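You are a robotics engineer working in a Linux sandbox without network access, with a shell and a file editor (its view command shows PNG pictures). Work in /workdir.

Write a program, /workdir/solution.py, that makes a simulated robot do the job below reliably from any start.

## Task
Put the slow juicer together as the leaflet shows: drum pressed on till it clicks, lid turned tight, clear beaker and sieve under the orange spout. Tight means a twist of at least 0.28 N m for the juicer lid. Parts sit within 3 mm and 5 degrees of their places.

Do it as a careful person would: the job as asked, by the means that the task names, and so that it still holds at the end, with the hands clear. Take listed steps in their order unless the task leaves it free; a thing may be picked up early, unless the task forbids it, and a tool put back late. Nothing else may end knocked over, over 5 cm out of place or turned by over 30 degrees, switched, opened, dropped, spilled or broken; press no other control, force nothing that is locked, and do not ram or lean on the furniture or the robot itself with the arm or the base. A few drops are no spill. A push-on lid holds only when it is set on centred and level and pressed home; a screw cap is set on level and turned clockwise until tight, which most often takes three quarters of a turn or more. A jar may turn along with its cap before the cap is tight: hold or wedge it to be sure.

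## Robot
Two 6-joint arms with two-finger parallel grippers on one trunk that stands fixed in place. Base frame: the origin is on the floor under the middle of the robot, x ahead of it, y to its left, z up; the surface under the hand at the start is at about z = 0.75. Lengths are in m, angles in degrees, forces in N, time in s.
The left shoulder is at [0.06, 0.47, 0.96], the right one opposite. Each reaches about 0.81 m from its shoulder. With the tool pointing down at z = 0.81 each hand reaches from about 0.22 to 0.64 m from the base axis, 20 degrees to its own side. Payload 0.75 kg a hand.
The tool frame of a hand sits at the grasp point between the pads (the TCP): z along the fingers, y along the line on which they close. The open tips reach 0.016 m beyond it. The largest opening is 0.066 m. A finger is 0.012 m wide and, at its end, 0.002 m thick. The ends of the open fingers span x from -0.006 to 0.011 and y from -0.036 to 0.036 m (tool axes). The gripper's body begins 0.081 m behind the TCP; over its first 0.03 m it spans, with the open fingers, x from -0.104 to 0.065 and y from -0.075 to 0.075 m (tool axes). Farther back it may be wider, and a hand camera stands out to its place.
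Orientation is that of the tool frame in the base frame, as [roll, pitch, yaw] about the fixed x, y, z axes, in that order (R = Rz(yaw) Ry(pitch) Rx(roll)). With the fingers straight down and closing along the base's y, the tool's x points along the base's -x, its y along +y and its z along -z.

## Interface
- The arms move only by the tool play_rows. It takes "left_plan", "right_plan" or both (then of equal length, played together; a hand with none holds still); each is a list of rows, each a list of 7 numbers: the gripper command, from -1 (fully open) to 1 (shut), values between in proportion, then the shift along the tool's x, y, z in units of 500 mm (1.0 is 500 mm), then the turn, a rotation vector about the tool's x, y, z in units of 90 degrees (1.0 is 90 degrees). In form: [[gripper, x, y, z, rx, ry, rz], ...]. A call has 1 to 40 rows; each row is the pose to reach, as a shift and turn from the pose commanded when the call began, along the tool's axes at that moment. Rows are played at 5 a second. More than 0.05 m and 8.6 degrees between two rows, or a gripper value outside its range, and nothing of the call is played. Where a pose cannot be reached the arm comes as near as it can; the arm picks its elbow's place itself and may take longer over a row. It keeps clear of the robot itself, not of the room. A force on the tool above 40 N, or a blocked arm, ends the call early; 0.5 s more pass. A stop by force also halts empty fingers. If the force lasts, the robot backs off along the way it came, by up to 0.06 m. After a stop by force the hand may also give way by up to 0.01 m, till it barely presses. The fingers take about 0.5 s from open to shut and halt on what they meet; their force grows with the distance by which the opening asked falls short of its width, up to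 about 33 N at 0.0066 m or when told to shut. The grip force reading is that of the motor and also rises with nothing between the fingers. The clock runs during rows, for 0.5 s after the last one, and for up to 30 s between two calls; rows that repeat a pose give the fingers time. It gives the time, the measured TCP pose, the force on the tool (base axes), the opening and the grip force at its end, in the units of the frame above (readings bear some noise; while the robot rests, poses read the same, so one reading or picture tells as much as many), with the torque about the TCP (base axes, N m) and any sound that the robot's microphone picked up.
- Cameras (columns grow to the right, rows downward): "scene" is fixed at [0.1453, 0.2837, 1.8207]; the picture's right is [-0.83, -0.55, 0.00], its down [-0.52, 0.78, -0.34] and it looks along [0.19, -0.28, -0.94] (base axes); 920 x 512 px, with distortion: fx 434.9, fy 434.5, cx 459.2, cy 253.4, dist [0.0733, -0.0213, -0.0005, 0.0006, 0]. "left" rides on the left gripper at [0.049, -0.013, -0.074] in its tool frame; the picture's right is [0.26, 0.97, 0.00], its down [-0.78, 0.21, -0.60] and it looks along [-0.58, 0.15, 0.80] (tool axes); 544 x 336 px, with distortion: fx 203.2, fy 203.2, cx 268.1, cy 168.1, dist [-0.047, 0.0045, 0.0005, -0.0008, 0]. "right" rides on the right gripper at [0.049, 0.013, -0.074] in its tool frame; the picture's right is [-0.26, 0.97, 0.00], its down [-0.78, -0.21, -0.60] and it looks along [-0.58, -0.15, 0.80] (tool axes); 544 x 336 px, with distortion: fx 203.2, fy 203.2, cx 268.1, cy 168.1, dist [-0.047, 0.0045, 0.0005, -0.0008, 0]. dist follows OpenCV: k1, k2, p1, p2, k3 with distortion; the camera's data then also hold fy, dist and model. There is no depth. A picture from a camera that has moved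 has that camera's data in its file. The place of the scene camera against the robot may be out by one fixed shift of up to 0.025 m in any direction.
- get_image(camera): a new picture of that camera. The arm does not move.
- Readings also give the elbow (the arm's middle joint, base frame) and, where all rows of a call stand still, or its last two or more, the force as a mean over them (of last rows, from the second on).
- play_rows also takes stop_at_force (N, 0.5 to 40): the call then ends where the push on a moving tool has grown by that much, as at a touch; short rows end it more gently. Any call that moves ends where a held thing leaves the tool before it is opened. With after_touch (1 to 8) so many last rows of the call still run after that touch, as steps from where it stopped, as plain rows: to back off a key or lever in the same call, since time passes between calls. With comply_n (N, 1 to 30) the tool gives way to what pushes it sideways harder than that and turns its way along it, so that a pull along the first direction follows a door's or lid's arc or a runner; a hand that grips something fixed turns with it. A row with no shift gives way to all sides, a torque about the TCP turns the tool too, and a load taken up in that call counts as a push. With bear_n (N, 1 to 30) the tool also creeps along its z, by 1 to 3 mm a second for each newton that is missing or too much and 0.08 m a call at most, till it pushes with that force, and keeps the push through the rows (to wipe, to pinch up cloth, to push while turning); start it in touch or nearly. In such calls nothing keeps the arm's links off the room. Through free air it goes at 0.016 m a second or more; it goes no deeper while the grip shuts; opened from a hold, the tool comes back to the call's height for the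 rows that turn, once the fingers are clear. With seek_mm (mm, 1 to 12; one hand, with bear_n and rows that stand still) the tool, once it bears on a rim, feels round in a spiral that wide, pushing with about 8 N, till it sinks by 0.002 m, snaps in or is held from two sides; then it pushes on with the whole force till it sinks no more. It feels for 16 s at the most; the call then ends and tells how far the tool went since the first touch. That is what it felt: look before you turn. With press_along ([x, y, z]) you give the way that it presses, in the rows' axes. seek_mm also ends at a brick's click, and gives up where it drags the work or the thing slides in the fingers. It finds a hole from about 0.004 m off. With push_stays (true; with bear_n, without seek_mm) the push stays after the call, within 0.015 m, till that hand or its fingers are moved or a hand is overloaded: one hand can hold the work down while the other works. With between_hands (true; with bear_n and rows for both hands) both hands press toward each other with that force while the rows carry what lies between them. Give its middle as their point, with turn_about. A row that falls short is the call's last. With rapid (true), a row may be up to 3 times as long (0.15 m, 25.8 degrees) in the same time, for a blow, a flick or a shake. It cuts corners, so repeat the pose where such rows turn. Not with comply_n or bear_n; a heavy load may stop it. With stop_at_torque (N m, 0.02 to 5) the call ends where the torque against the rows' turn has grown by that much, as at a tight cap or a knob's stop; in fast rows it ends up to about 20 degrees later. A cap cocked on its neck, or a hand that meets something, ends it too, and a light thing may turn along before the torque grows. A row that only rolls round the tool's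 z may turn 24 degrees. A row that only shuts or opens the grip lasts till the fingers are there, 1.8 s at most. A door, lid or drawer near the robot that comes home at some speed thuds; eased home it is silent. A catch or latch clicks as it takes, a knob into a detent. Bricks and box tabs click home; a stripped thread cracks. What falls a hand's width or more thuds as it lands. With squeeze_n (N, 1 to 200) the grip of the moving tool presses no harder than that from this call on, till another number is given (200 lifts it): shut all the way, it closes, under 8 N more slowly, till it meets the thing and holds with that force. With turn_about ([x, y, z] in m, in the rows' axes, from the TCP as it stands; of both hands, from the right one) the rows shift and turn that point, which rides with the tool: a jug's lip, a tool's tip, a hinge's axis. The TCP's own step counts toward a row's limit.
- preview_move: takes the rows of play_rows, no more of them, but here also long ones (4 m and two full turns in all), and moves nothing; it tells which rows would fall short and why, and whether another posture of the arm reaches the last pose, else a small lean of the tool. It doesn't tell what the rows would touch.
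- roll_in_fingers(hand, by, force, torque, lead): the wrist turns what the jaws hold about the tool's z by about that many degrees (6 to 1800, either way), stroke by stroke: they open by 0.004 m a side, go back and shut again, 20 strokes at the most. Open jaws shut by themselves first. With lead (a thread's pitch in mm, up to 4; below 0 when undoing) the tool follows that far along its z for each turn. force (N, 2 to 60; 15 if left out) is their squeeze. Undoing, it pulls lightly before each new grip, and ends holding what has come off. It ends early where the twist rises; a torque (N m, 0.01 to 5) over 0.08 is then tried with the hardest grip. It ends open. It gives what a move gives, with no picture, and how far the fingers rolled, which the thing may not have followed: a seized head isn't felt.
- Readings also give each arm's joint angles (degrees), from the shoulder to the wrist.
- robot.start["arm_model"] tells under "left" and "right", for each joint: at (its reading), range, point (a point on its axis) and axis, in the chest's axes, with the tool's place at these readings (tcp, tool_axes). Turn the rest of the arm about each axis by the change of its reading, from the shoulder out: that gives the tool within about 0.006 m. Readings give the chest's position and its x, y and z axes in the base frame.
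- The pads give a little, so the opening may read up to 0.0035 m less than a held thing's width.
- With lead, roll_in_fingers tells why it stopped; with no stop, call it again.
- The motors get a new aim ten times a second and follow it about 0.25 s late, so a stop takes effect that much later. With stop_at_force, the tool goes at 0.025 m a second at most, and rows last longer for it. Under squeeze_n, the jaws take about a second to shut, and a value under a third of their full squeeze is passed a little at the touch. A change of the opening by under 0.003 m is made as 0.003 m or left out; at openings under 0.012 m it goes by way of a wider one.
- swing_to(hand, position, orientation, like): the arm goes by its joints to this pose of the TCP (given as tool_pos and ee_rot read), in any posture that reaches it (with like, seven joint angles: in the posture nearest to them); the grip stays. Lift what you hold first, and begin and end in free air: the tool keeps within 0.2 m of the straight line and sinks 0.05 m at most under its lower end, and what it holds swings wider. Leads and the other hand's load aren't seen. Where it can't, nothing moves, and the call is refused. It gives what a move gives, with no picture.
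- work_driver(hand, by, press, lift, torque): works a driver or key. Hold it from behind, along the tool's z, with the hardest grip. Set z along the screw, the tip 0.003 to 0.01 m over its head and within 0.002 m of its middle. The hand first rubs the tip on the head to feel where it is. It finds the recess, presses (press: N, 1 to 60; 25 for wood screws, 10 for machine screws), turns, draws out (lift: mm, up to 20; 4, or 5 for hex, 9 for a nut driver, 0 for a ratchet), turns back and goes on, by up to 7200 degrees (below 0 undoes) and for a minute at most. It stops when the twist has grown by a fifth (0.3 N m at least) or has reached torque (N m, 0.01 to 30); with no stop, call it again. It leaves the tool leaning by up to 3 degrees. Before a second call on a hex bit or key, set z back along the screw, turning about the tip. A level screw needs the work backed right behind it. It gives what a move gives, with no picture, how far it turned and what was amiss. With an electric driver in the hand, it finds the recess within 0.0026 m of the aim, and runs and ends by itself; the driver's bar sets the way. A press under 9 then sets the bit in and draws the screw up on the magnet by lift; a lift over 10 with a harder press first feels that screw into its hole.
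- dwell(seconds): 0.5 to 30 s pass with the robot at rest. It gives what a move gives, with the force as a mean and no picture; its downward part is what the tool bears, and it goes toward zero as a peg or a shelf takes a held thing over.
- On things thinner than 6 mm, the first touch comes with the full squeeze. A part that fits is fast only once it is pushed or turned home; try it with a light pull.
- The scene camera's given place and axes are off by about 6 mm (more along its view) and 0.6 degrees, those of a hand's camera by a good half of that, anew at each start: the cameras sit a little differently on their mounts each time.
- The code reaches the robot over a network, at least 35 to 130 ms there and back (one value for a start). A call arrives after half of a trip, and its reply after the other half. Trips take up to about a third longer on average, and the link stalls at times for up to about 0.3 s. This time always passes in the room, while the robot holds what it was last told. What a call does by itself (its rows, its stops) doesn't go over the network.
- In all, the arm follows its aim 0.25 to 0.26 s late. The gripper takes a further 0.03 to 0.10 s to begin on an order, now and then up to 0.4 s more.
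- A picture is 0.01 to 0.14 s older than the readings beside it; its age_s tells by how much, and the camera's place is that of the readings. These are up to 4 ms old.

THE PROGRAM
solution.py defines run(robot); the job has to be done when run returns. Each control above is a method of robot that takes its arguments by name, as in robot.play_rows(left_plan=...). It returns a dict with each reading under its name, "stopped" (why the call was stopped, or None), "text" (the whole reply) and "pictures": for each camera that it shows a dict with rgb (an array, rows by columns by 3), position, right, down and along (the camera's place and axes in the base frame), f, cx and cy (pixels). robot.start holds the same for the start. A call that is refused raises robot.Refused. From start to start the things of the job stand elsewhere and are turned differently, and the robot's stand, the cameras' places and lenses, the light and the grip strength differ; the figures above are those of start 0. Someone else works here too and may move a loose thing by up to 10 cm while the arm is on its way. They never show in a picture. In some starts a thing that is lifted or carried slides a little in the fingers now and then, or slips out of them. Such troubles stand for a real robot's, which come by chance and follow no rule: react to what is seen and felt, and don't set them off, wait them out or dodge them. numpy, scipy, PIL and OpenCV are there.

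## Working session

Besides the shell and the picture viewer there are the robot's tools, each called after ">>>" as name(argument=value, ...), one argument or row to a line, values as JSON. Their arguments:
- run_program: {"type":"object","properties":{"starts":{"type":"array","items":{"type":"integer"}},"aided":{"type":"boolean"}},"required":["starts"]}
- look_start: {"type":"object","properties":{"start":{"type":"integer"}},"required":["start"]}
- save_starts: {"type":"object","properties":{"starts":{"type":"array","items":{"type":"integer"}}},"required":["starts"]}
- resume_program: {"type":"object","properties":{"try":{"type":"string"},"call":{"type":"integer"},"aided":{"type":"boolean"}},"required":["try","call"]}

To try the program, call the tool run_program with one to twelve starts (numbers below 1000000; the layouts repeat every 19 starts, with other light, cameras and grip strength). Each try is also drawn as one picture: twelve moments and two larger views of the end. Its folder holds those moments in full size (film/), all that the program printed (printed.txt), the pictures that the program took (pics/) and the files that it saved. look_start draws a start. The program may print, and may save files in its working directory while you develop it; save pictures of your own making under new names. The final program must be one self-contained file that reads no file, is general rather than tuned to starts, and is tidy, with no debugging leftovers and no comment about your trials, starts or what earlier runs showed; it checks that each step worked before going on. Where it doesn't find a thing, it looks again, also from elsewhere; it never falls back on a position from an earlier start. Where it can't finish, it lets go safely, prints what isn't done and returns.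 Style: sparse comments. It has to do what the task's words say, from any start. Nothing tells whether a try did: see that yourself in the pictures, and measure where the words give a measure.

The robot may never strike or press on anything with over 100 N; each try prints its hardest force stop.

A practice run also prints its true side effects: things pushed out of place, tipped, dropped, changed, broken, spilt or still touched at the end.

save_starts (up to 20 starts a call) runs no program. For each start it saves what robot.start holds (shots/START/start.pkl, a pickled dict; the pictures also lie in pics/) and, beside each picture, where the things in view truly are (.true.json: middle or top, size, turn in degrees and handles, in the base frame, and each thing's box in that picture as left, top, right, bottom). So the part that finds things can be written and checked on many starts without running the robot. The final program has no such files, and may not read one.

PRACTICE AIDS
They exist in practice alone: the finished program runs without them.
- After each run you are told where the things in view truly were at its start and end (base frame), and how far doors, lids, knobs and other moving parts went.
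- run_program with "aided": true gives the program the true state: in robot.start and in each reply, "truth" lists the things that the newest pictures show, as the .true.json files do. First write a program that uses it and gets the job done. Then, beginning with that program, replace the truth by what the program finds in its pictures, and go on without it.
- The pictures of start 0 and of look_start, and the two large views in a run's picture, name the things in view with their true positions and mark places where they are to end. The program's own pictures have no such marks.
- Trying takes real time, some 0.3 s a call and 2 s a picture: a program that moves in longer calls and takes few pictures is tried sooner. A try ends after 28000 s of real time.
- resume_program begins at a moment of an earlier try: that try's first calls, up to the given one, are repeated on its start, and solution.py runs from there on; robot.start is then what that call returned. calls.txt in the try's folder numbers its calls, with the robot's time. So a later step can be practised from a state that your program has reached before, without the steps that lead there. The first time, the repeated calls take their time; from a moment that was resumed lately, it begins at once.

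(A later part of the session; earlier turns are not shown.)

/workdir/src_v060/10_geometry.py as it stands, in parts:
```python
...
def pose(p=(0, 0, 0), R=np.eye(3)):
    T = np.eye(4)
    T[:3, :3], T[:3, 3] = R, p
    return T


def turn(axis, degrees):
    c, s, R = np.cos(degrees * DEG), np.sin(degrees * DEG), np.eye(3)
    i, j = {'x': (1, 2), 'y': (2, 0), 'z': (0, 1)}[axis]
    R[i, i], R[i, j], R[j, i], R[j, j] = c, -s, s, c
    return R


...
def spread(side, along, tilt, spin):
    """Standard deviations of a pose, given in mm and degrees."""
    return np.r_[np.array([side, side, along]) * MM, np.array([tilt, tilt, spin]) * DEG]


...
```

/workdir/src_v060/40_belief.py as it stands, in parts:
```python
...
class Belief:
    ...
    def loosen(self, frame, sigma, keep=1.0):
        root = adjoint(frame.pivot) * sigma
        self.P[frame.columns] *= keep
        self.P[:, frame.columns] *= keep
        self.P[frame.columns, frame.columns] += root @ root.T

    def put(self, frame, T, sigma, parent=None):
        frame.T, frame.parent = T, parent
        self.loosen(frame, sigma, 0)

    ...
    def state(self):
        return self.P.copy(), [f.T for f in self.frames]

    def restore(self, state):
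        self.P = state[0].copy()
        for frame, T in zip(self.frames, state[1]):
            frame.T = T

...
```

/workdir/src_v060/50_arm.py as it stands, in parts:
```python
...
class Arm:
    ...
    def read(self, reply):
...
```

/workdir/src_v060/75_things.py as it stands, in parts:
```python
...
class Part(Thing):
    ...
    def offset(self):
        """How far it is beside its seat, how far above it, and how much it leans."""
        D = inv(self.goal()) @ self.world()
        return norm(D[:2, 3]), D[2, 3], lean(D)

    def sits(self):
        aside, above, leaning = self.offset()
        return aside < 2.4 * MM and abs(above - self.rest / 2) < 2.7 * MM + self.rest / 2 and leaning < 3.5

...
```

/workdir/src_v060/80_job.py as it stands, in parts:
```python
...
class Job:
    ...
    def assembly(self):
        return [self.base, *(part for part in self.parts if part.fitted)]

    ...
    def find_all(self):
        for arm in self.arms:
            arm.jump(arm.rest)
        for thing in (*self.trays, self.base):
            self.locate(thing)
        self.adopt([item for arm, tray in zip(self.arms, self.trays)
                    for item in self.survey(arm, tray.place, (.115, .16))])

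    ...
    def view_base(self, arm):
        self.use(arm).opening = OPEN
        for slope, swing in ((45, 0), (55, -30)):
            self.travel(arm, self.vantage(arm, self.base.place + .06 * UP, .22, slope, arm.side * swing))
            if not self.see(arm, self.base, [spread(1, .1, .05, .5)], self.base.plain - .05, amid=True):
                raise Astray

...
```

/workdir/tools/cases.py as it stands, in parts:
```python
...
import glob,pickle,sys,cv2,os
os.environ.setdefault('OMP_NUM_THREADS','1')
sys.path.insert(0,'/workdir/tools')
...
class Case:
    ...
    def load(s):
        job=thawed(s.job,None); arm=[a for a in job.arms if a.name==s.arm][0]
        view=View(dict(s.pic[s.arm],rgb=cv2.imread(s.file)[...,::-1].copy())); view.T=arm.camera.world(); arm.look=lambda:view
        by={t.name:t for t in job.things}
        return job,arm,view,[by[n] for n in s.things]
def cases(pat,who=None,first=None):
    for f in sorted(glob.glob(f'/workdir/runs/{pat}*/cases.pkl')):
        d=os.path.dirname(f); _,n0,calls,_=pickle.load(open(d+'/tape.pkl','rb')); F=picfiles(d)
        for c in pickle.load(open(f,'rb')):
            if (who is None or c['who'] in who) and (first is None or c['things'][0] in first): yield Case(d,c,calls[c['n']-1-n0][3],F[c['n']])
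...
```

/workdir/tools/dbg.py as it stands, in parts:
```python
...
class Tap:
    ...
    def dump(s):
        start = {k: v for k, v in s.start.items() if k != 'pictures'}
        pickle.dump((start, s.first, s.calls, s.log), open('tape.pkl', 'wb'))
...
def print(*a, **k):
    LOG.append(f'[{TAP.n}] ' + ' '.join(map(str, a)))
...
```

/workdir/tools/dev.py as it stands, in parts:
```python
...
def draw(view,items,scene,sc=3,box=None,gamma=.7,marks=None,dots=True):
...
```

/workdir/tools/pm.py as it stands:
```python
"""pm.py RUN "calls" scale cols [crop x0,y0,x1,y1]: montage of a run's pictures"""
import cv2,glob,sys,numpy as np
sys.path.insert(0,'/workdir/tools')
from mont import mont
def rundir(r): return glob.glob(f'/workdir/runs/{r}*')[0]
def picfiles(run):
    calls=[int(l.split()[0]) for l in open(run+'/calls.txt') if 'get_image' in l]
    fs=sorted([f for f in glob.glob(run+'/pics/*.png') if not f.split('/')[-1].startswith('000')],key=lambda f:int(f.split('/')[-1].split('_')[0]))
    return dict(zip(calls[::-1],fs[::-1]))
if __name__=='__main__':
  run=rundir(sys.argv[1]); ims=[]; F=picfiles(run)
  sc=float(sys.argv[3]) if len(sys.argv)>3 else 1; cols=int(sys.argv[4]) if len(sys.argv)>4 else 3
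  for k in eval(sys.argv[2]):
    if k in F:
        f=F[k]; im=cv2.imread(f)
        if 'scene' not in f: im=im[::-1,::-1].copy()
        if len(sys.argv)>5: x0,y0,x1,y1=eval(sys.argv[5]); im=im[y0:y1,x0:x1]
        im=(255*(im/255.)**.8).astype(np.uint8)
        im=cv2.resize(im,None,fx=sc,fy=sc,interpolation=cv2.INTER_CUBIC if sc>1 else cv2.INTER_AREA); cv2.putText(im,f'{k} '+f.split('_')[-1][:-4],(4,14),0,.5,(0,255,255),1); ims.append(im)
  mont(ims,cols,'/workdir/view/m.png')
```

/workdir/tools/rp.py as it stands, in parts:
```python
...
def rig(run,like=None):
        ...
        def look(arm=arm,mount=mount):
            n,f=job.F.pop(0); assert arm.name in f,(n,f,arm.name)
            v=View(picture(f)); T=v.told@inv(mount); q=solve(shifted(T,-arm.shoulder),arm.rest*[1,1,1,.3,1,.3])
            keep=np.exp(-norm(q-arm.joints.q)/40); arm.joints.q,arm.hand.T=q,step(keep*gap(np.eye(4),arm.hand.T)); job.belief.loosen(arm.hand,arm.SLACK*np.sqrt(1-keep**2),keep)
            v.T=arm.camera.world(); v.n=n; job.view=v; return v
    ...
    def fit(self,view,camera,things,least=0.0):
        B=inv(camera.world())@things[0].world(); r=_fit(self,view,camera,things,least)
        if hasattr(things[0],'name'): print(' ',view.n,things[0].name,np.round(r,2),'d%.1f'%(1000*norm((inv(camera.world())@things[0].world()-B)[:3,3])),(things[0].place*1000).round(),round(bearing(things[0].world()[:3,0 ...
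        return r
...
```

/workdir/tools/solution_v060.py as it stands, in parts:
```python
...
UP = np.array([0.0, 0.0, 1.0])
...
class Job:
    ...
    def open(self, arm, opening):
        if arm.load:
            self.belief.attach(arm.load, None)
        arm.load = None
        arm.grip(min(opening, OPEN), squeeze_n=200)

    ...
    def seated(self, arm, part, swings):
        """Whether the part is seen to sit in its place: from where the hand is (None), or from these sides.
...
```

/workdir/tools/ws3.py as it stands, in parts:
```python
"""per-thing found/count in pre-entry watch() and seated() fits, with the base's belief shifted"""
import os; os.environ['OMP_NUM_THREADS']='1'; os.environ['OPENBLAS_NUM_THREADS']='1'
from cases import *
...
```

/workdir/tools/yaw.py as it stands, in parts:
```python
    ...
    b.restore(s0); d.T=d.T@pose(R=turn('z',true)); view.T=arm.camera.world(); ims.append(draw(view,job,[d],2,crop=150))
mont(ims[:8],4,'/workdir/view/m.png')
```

```bash
cd /workdir/tools; cat > r135.py <<'E'
from rp import *
job=rig('060_start135'); job.find_all()
L,R=job.arms; ALL=sorted(picfiles(glob.glob('/workdir/runs/060_start135')[0]).items())
def skip(n): job.F=[x for x in ALL if x[0]>=n]
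job.belief.put(job.base,pose([.40,0,.75],turn('z',-1)),spread(15,.3,.1,4))
skip(71); 
for n in (71,76,81):
    skip(n); job.view_base(L if 'left' in job.F[0][1] else R); print(n,job.base.place)
for p in job.parts[:2]: job.belief.put(p,pose(p.seat),spread(.7,.3,.3,2),p.host); p.fitted=True
sieve=job.parts[2]; ims=[]
for n in (169,171):
    skip(n); view=L.look()
    for f,s in zip(L.fingers,(1,-1)): f.T=pose((0,s*.033,0))
    job.belief.put(sieve,pose(sieve.seat),spread(1,.7,.7,2),sieve.host); st=job.belief.state(); things=[sieve,*job.assembly()]
    for d in job.SEATED:
      for seed in range(3):
        job.belief.restore(st); job.belief.loosen(sieve,d); sh=job.belief.fit(view,L.camera,things); print(n,np.round(sh,2),np.round(sieve.offset(),4),sieve.sits())
        if d is job.SEATED[0] and not seed: ims.append(draw(view,job,things,5,60))
    job.belief.restore(st)
cv2.imwrite('/workdir/view/m.png',np.hstack(ims))
E
python3 r135.py; cat ../src/25_parts.py | grep -n -A4 "^SIEVE"; cat ../src/30_view.py
```

```text
71 [0.39 0.   0.75]
76 [ 0.4  -0.01  0.75]
81 [ 0.4  -0.01  0.75]
169 [0.51 0.74 0.68 0.55] [ 0.   -0.    0.79] False
169 [0.42 0.72 0.64 0.6 ] [0.   0.   0.44] True
169 [0.51 0.74 0.68 0.55] [ 0.   -0.    0.99] False
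169 [0.51 0.74 0.66 0.54] [ 0.   -0.    1.87] False
169 [0.52 0.74 0.67 0.55] [ 0.   -0.    2.96] False
169 [0.53 0.73 0.63 0.55] [ 0.   -0.01  1.37] False
169 [0.56 0.73 0.64 0.55] [ 0.   -0.01 10.39] False
169 [0.56 0.74 0.63 0.6 ] [ 0.   -0.01 10.21] False
169 [0.57 0.73 0.63 0.52] [ 0.01 -0.01 11.86] False
171 [0.53 0.81 0.6  0.63] [ 0.   -0.    0.32] False
171 [0.53 0.81 0.6  0.63] [ 0.   -0.    0.32] False
171 [0.53 0.81 0.6  0.62] [ 0.   -0.    1.52] True
171 [0.54 0.81 0.58 0.64] [ 0.   -0.    3.13] False
171 [0.58 0.81 0.6  0.64] [ 0.   -0.01  5.96] False
171 [0.54 0.81 0.6  0.62] [ 0.   -0.    2.42] False
171 [0.59 0.81 0.6  0.63] [ 0.   -0.01  6.94] False
171 [0.59 0.81 0.56 0.63] [ 0.   -0.01  6.17] False
171 [0.59 0.81 0.6  0.63] [ 0.   -0.01  6.94] False
29:SIEVE = Shape([ring(29.3, 31.1), ring(24.9, 31.1), ring(23.4, 14.4, face=-1), ring(16.9, 3.2, face=-1),
30-               ring(29.2, 21.2, face=1)], [], [[(0, 1), (19, 1), (23, 14), (25, 30), (29, 30), (25, 16), (20, 0)]])
31-SEAL = Shape([ring(17, 9.9), ring(10.1, 9.9), ring(17, 0.8), ring(10.1, 0.8)], [(17, 1, 17, 9)],
32-             [[(10.3, 0), (10.3, 9.3), (16.8, 9.3), (16.8, 0)]])
33-DRUM = Shape([ring(42.5, 50.2), ring(43.1, 36.9, DARK), ring(43.1, 22.8, DARK), ring(43.2, 1.5, face=1),


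# ---------------------------------------------------------------- pictures

class View:
    """A picture, with its lens and the camera's pose T."""
    CHANNELS = np.array([[.33, .7, -.35], [.45, -.7, -.35], [.22, 0, .7]], np.float32)

    def __init__(self, picture):
        self.rgb = np.asarray(picture['rgb'])
        self.image = cv2.GaussianBlur(self.rgb.astype(np.float32), (0, 0), .6) @ self.CHANNELS
        self.focus = np.array([picture['f'], picture.get('fy', picture['f'])])
        self.centre = np.array([picture['cx'], picture['cy']])
        self.distortion = picture.get('dist', np.zeros(5))
        self.size = np.array(self.rgb.shape[1::-1])
        axes = np.c_[picture['right'], picture['down'], picture['along']]
        self.T = self.told = pose(picture['position'], Rotation.from_matrix(axes).as_matrix())

    def project(self, X):
        x = apply(inv(self.T), X)
        flat = x[..., :2] / np.maximum(x[..., 2:], MM)
        r = np.minimum((flat ** 2).sum(-1, keepdims=True), 4)
        k1, k2, p1, p2 = self.distortion[:4]
        return self.centre + self.focus * (flat * (1 + k1 * r + k2 * r * r + 2 * flat @ [[p2], [p1]]) + r * [p2, p1])

    def rays(self, uv):
        flat = ((uv - self.centre) / self.focus)[:, None]
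        flat = cv2.undistortPoints(flat, np.eye(3), np.array(self.distortion, float))[:, 0]
        return np.c_[flat, np.ones(len(flat))] @ self.T[:3, :3].T

    def inside(self, uv, margin=3):
        return ((uv > margin) & (uv < self.size - 1 - margin)).all(-1)

    def trace(self, shape, T, bodies, spacing=3):
        """The edge points of a shape that no body hides: index, place, pixel, normal, kind and group."""
        eye = self.T[:3, 3]
        points, tangents, kinds, groups = shape.edges(apply(inv(T), eye))
        X = apply(T, points)
        uv = self.project(X)
        i = np.flatnonzero((kinds >= 0) & self.inside(uv) & ((X - eye) @ self.T[:3, 2] > .02))
        i = i[np.unique(np.c_[groups[i], uv[i] // spacing], axis=0, return_index=True)[1]]
        for body, place in bodies:
            back = inv(place)
            i = i[~body.hides(apply(back, eye), apply(back, X[i]))]
        normals = (self.project(X[i] + .1 * MM * tangents[i] @ T[:3, :3].T) - uv[i])[:, ::-1] * [1, -1]
        return i, X[i], uv[i], normals / norm(normals, axis=1, keepdims=True), kinds[i], groups[i]

    def lever(self, X, normals):
        """Pixels along the normals for each unit of a twist about the origin."""
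        uv = self.project(X)
        rate = np.stack([((self.project(X + 1e-5 * e) - uv) * normals).sum(1) for e in np.eye(3)], 1) / 1e-5
        return np.c_[rate, np.cross(X, rate)]

    def marks(self, uv, normals, kinds, reach):
        """Offsets and strengths of the likeliest edges along each normal."""
        offsets = np.arange(-reach - 2, reach + 2.1, .5)
        spots = uv[:, None] + offsets[:, None] * normals[:, None]
        aside = normals[:, None, ::-1] * [1.2, -1.2]
        strip = sum(cv2.remap(self.image, (spots + k * aside).astype(np.float32), None, cv2.INTER_LINEAR,
                              borderMode=cv2.BORDER_REPLICATE) for k in (-1, 0, 1)) / 3
        flanks = (strip[:, :-6] + strip[:, 6:]) / 2
        rise, dip = strip[:, 4:-2] - strip[:, 2:-4], flanks - strip[:, 3:-3]
        tint = strip[..., 1] / (strip[..., 0] + 20)
        teal = abs(tint[:, 4:-2] - tint[:, 2:-4]) * (flanks[..., 0] + 20)
        signal = np.choose(kinds[:, None], [norm(rise, axis=2), dip[..., 0], dip @ [.15, -1, .6], teal])
        a, b, c = signal[:, :-2], signal[:, 1:-1], signal[:, 2:]
        places = offsets[4:-4] + np.clip(.25 * (a - c) / np.minimum(a - 2 * b + c, -1e-6), -.5, .5)
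        power = (b / (25 + flanks[:, 1:-1, 0]) ** .7) ** 2
        strengths = np.where((b > a) & (b >= c) & (b > 0), power / (power + .13 ** 2), 0)
        best = np.argsort(-strengths, axis=1)[:, :int(np.clip(reach * .8, 3, 10))]
        return np.take_along_axis(places, best, 1), np.take_along_axis(strengths, best, 1)
```

View /workdir/view/m.png

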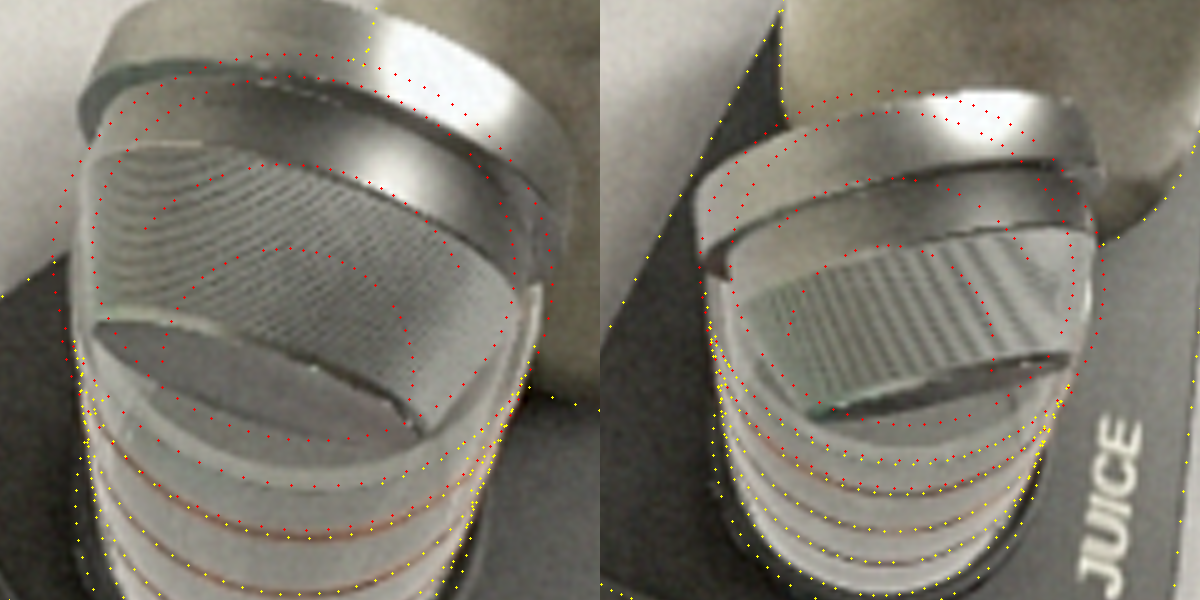

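```bash
cd /workdir; sed -n '155,173p' runs/060_start135/calls.txt; cat > solution.py <<'E'
def run(robot):
    def tell(r):
        print({k: r.get(k) for k in ('left_tool_pos', 'left_ee_rot', 'left_width', 'left_contact_force', 'time_s')})
        for t in r.get('truth') or []:
            if 'sieve' in t['name'] or 'clear' in t['name']: print({k: t.get(k) for k in ('name', 'centre', 'foot_top_z', 'yaw', 'tilt')})
    tell(robot.start)
    tell(robot.get_image(camera='left'))
E
```

```text
155 331.2 s play_rows
156 331.2 s get_image
157 333.7 s play_rows
158 335.1 s play_rows
159 336.5 s play_rows
160 338.1 s play_rows
161 339.7 s play_rows
162 339.8 s get_image
163 342.4 s play_rows
164 342.5 s get_image
165 344.8 s play_rows
166 346.4 s play_rows
167 348.9 s play_rows
168 349.9 s play_rows
169 350.0 s get_image
170 353.1 s play_rows
171 353.2 s get_image
172 357.6 s play_rows
173 357.6 s get_image
```

>>> resume_program(
  try="060_start135",
  call=166,
  aided=true,
)

```text
start 135: the program ran to its end; ended at 347 s after 1 calls; force stops 0; side effects: none; picture: runs/062_start135/film.png
truly, at the start (base frame, m): slow juicer base middle [0.55, 0.005, 0.813], turned -90.0 degrees; green wiper cage middle [0.483, 0.223, 0.781], turned -92.0 degrees; clear juice beaker middle [0.38, 0.434, 0.786], turned -92.0 degrees; froth sieve middle [0.376, 0.34, 0.769], turned -92.0 degrees; orange seal middle [0.372, 0.258, 0.759], turned -92.0 degrees; cone strainer middle [0.489, -0.337, 0.786], turned -93.0 degrees; black pulp beaker middle [0.484, -0.431, 0.786], turned -93.0 degrees; brown auger middle [0.378, -0.214, 0.788], turned -93.0 degrees; cream feed cone middle [0.379, -0.307, 0.771], turned -93.0 degrees; black pusher middle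 [0.373, -0.4, 0.79], turned -93.0 degrees; juicing drum middle [0.49, 0.38, 0.779], turned -92.0 degrees; juicer lid middle [0.49, -0.227, 0.796], turned -93.0 degrees; right juicer tray middle [0.434, -0.318, 0.756], turned -93.0 degrees; bar spoon middle [0.575, -0.36, 0.754], turned 88.0 degrees; blue ice cream ball middle [0.663, -0.27, 0.779], turned -10.0 degrees; green ice cream ball middle [0.681, -0.238, 0.779], turned -50.0 degrees
truly, at the end (base frame, m): slow juicer base middle [0.4, -0.001, 0.813], turned -91.0 degrees; green wiper cage middle [0.483, 0.223, 0.781], turned -92.0 degrees; clear juice beaker middle [0.401, 0.094, 0.794], turned -135.0 degrees; froth sieve middle [0.397, 0.101, 0.836], turned -138.0 degrees; orange seal middle [0.372, 0.258, 0.759], turned -92.0 degrees; cone strainer middle [0.489, -0.337, 0.786], turned -93.0 degrees; black pulp beaker middle [0.398, -0.094, 0.794], turned -43.0 degrees; brown auger middle [0.378, -0.214, 0.788], turned -93.0 degrees; cream feed cone middle [0.379, -0.307, 0.771], turned -93.0 degrees; black pusher middle [0.373, -0.4, 0.79], turned -93.0 degrees; juicing drum middle [0.49, 0.38, 0.779], turned -92.0 degrees; juicer lid middle [0.49, -0.227, 0.796], turned -93.0 degrees; left juicer tray middle [0.433, 0.327, 0.756], turned -92.0 degrees; juicer leaflet middle [0.755, 0.005, 0.883], turned -90.0 degrees; mug middle [0.62, 0.395, 0.797], turned 110.0 degrees; right juicer tray middle [0.434, -0.318, 0.756], turned -93.0 degrees
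{'left_tool_pos': [0.3988, 0.0908, 0.8509], 'left_ee_rot': [174.8, 16.7, 112.4], 'left_width': 0.066, 'left_contact_force': [2.9, -2.4, -0.6], 'time_s': 346.4}
{'name': 'clear juice beaker', 'centre': [0.401, 0.094, 0.794], 'foot_top_z': [0.762, 0.826], 'yaw': -135.0, 'tilt': 0}
{'name': 'froth sieve', 'centre': [0.397, 0.101, 0.836], 'foot_top_z': [0.792, 0.88], 'yaw': -138.0, 'tilt': 73}
{'left_tool_pos': None, 'left_ee_rot': None, 'left_width': None, 'left_contact_force': None, 'time_s': None}
{'name': 'clear juice beaker', 'centre': [0.401, 0.094, 0.794], 'foot_top_z': [0.762, 0.826], 'yaw': -135.0, 'tilt': 0}
{'name': 'froth sieve', 'centre': [0.397, 0.101, 0.836], 'foot_top_z': [0.792, 0.88], 'yaw': -138.0, 'tilt': 73}
```

```bash
cd /workdir; cat > solution.py <<'E'
def run(robot):
    def tell(r):
        print({k: r.get(k) for k in ('left_tool_pos', 'left_ee_rot', 'left_width', 'left_contact_force', 'time_s') if r.get(k)}, [(t['centre'], t['foot_top_z'], t['yaw'], t['tilt']) for t in r.get('truth') or [] if 'sieve' in t['name']])
    tell(robot.start)
    tell(robot.get_image(camera='left'))
E
```

```text
(no output)
```

>>> resume_program(
  try="060_start135",
  call=165,
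  aided=true,
)

```text
start 135: the program ran to its end; ended at 345 s after 1 calls; force stops 0; side effects: sj sieve is still touched; picture: runs/063_start135/film.png
truly, at the start (base frame, m): slow juicer base middle [0.55, 0.005, 0.813], turned -90.0 degrees; green wiper cage middle [0.483, 0.223, 0.781], turned -92.0 degrees; clear juice beaker middle [0.38, 0.434, 0.786], turned -92.0 degrees; froth sieve middle [0.376, 0.34, 0.769], turned -92.0 degrees; orange seal middle [0.372, 0.258, 0.759], turned -92.0 degrees; cone strainer middle [0.489, -0.337, 0.786], turned -93.0 degrees; black pulp beaker middle [0.484, -0.431, 0.786], turned -93.0 degrees; brown auger middle [0.378, -0.214, 0.788], turned -93.0 degrees; cream feed cone middle [0.379, -0.307, 0.771], turned -93.0 degrees; black pusher middle [0.373, -0.4, 0.79], turned -93.0 degrees; juicing drum middle [0.49, 0.38, 0.779], turned -92.0 degrees; juicer lid middle [0.49, -0.227, 0.796], turned -93.0 degrees; right juicer tray middle [0.434, -0.318, 0.756], turned -93.0 degrees; bar spoon middle [0.575, -0.36, 0.754], turned 88.0 degrees; blue ice cream ball middle [0.663, -0.27, 0.779], turned -10.0 degrees; green ice cream ball middle [0.681, -0.238, 0.779], turned -50.0 degrees
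truly, at the end (base frame, m): slow juicer base middle [0.4, -0.001, 0.813], turned -91.0 degrees; green wiper cage middle [0.483, 0.223, 0.781], turned -92.0 degrees; clear juice beaker middle [0.401, 0.093, 0.794], turned -134.0 degrees; froth sieve middle [0.401, 0.093, 0.829], turned -103.0 degrees; orange seal middle [0.372, 0.258, 0.759], turned -92.0 degrees; cone strainer middle [0.489, -0.337, 0.786], turned -93.0 degrees; black pulp beaker middle [0.398, -0.094, 0.794], turned -43.0 degrees; brown auger middle [0.378, -0.214, 0.788], turned -93.0 degrees; cream feed cone middle [0.379, -0.307, 0.771], turned -93.0 degrees; black pusher middle [0.373, -0.4, 0.79], turned -93.0 degrees; juicing drum middle [0.49, 0.38, 0.779], turned -92.0 degrees; juicer lid middle [0.49, -0.227, 0.796], turned -93.0 degrees; left juicer tray middle [0.433, 0.327, 0.756], turned -92.0 degrees; juicer leaflet middle [0.755, 0.005, 0.883], turned -90.0 degrees; mug middle [0.62, 0.395, 0.797], turned 110.0 degrees; right juicer tray middle [0.434, -0.318, 0.756], turned -93.0 degrees
{'left_tool_pos': [0.398, 0.0903, 0.8507], 'left_ee_rot': [175.2, 16.7, 112.7], 'left_width': 0.0561, 'left_contact_force': [-0.4, 0.1, -1.1], 'time_s': 344.8} [([0.401, 0.093, 0.829], [0.814, 0.845], -103.0, 0)]
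{} [([0.401, 0.093, 0.829], [0.814, 0.845], -103.0, 0)]
```

```bash
cd /workdir
cp tools/solution_v060.py solution.py; cd tools; cat > ss.py <<'E'
"""seated(): shares of the true part, and of the next part (absent) in the same picture"""
import os; os.environ['OMP_NUM_THREADS']='1'; os.environ['OPENBLAS_NUM_THREADS']='1'
from cases import *
R=[]
for pat in sys.argv[2:]:
  for c in cases(pat,who=('seated',)):
    try: job,arm,view,things=c.load()
    except Exception: continue
    p=things[0]; st=job.belief.state(); job.belief.loosen(p,Job.SEATED[0]); s=job.belief.fit(view,arm.camera,things)[0]; ok=p.sits(); null=[]
    k=job.parts.index(p); nxt={0:2,2:None,3:4,4:5,5:6,6:7,7:8,8:9,9:10}.get(k)
    if nxt and ok:
        q=job.parts[nxt]; p.fitted=True; job.belief.put(q,pose(q.seat+q.rest*UP),spread(1,.7,.7,2),q.host); st=job.belief.state()
        for _ in range(2):
            job.belief.restore(st); sh=job.belief.fit(view,arm.camera,[q,*job.assembly()])[0]; null.append((q.name,sh,q.sits()))
    R.append((c.d[-12:],c.n,p.name,s,ok,null))
pickle.dump(R,open(sys.argv[1],'wb'))
E
(python3 ss.py /tmp/a.pkl 054_start9 054_start100 054_start101 058 & python3 ss.py /tmp/b.pkl 054_start102 054_start103 054_start104 054_start105 054_start106 054_start107 059 050; wait)
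cat > ss2.py <<'E'
import pickle,numpy as np,collections
R=pickle.load(open('/tmp/a.pkl','rb'))+pickle.load(open('/tmp/b.pkl','rb')); B=collections.defaultdict(list); N=collections.defaultdict(list)
for d,n,name,s,ok,null in R:
    if ok: B[name].append(s)
    for q,sh,sits in null:
        if sits: N[q].append(sh)
for k,v in B.items(): print('%-13s true'%k,' '.join('%.2f'%x for x in sorted(v)[:7]),'.. med %.2f n%d'%(np.median(v),len(v)),'| absent',' '.join('%.2f'%x for x in sorted(N[k])[-4:]),'n',len(N[k]))
E
python3 ss2.py
```

```text
clear beaker  true 0.49 0.50 0.53 0.53 0.54 0.55 0.55 .. med 0.57 n19 | absent  n 0
black beaker  true 0.64 0.69 0.69 0.70 0.71 0.72 0.72 .. med 0.73 n20 | absent  n 0
sieve         true 0.72 0.75 0.75 0.77 0.77 0.79 0.79 .. med 0.80 n19 | absent 0.35 0.35 0.36 0.36 n 31
drum          true 0.60 0.60 0.61 0.62 0.63 0.63 0.63 .. med 0.65 n20 | absent  n 0
seal          true 0.72 0.73 0.73 0.75 0.76 0.78 0.79 .. med 0.82 n19 | absent 0.32 0.32 0.33 0.33 n 37
cage          true 0.70 0.72 0.72 0.73 0.73 0.73 0.73 .. med 0.75 n20 | absent 0.39 0.39 0.40 0.40 n 17
strainer      true 0.67 0.67 0.69 0.72 0.72 0.73 0.73 .. med 0.75 n20 | absent 0.46 0.46 0.46 0.47 n 28
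auger         true 0.59 0.60 0.60 0.63 0.66 0.66 0.66 .. med 0.67 n19 | absent 0.42 0.42 0.43 0.43 n 40
lid           true 0.50 0.51 0.53 0.57 0.58 0.59 0.59 .. med 0.60 n18 | absent 0.31 0.31 0.32 0.33 n 25
feed cone     true 0.62 0.63 0.64 0.65 0.66 0.66 0.66 .. med 0.69 n18 | absent 0.42 0.43 0.47 0.50 n 31
pusher        true 0.26 0.28 0.30 0.57 0.59 0.60 0.62 .. med 0.68 n20 | absent 0.36 0.36 0.38 0.38 n 36
```

```bash
cd /workdir/tools; cat > sl.py <<'E'
import glob,re,collections,numpy as np
B=collections.defaultdict(list); odd=[]
for f in sorted(glob.glob('/workdir/runs/0[3-5]*/log.txt')):
    L=open(f).read().split('\n')
    if int(f.split('/')[3][:3])<32: continue
    for i,l in enumerate(L):
        m=re.match(r'\[(\d+)\]   (NOT )?SEATED ([a-z ]+?) (belief|unknown)',l)
        if not m: continue
        fits=[float(x.split(';')[0].split()[-2]) for x in L[max(i-3,0):i] if ' fit ' in x]
        if not fits: continue
        if not m[2]: B[m[3]].append((round(max(fits[0],max(fits)-.1),2),f.split('/')[3]))
        else: odd.append((f.split('/')[3],l[:110],fits))
for k,v in B.items(): v.sort(); print('%-13s n%3d'%(k,len(v)),' '.join('%.2f'%x[0] for x in v[:10]),'med %.2f'%v[len(v)//2][0],v[0][1],v[1][1])
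for o in odd: print(*o)
E
python3 sl.py; for r in 056_start126 060_start132; do grep get_image ../runs/$r/calls.txt | tail -14 | awk '{printf "%s ", $1}'; echo; done
```

```text
clear beaker  n 57 0.46 0.49 0.50 0.51 0.53 0.53 0.53 0.53 0.53 0.54 med 0.61 041_start75 059_start113
black beaker  n 58 0.64 0.66 0.68 0.69 0.69 0.69 0.69 0.70 0.70 0.70 med 0.75 058_start121 037_start66
sieve         n 57 0.72 0.73 0.75 0.75 0.75 0.75 0.77 0.77 0.77 0.78 med 0.82 059_start113 041_start79
drum          n 60 0.58 0.60 0.60 0.60 0.61 0.61 0.62 0.62 0.63 0.63 med 0.69 037_start64 032_start56
seal          n 57 0.72 0.73 0.73 0.75 0.76 0.76 0.77 0.77 0.78 0.78 med 0.83 054_start104 058_start102
cage          n 61 0.67 0.68 0.68 0.69 0.70 0.70 0.71 0.71 0.71 0.72 med 0.75 046_start82 041_start71
strainer      n 61 0.64 0.66 0.66 0.67 0.67 0.67 0.68 0.69 0.70 0.70 med 0.75 041_start71 037_start66
auger         n 59 0.59 0.60 0.60 0.61 0.62 0.62 0.63 0.64 0.64 0.64 med 0.68 058_start102 054_start98
lid           n 58 0.50 0.51 0.53 0.55 0.55 0.55 0.55 0.55 0.56 0.57 med 0.61 054_start98 058_start98
feed cone     n 58 0.56 0.62 0.62 0.63 0.63 0.64 0.64 0.64 0.65 0.66 med 0.70 037_start66 041_start77
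pusher        n 55 0.59 0.60 0.62 0.62 0.63 0.64 0.66 0.67 0.67 0.68 med 0.73 058_start121 054_start98
041_start71 [475]   NOT SEATED pusher belief [1.7, 2.5, -2.0] 1.0 true [0.0, -0.0, -0.0] 0 yaw 60.0 [0.64, 0.84, 0.84]
048_start89 [213]   NOT SEATED drum belief [0.2, -1.5, 8.9] 0.7 true [0.0, -0.0, 9.0] 1 yaw 18.0 [0.57, 0.71, 0.73]
048_start89 [218]   NOT SEATED drum belief [0.0, -1.4, 8.8] 0.6 true [0.0, -0.0, 9.0] 1 yaw 18.0 [0.47, 0.71, 0.73]
048_start89 [283]   NOT SEATED drum belief [0.7, -0.5, 8.9] 0.6 true [1.1, 0.9, 8.0] 1 yaw 13.0 [0.56, 0.7, 0.76]
048_start89 [288]   NOT SEATED drum belief [0.7, -1.2, 6.6] 0.7 true [1.1, 0.9, 8.0] 1 yaw 13.0 [0.71, 0.72, 0.76]
049_start84 [215]   NOT SEATED drum belief [0.8, -1.2, 9.1] 0.6 true [1.0, 0.1, 9.0] 1 yaw -17.0 [0.46, 0.66, 0.7]
049_start84 [220]   NOT SEATED drum belief [0.9, -1.1, 8.9] 0.6 true [1.0, 0.1, 9.0] 1 yaw -17.0 [0.55, 0.68, 0.72]
058_start102 [916]   NOT SEATED pusher unknown [0.28, 0.38, 0.42]
419 423 425 427 436 438 440 446 457 459 466 470 472 476 
446 449 451 453 455 457 464 466 468 473 487 491 493 496 
```

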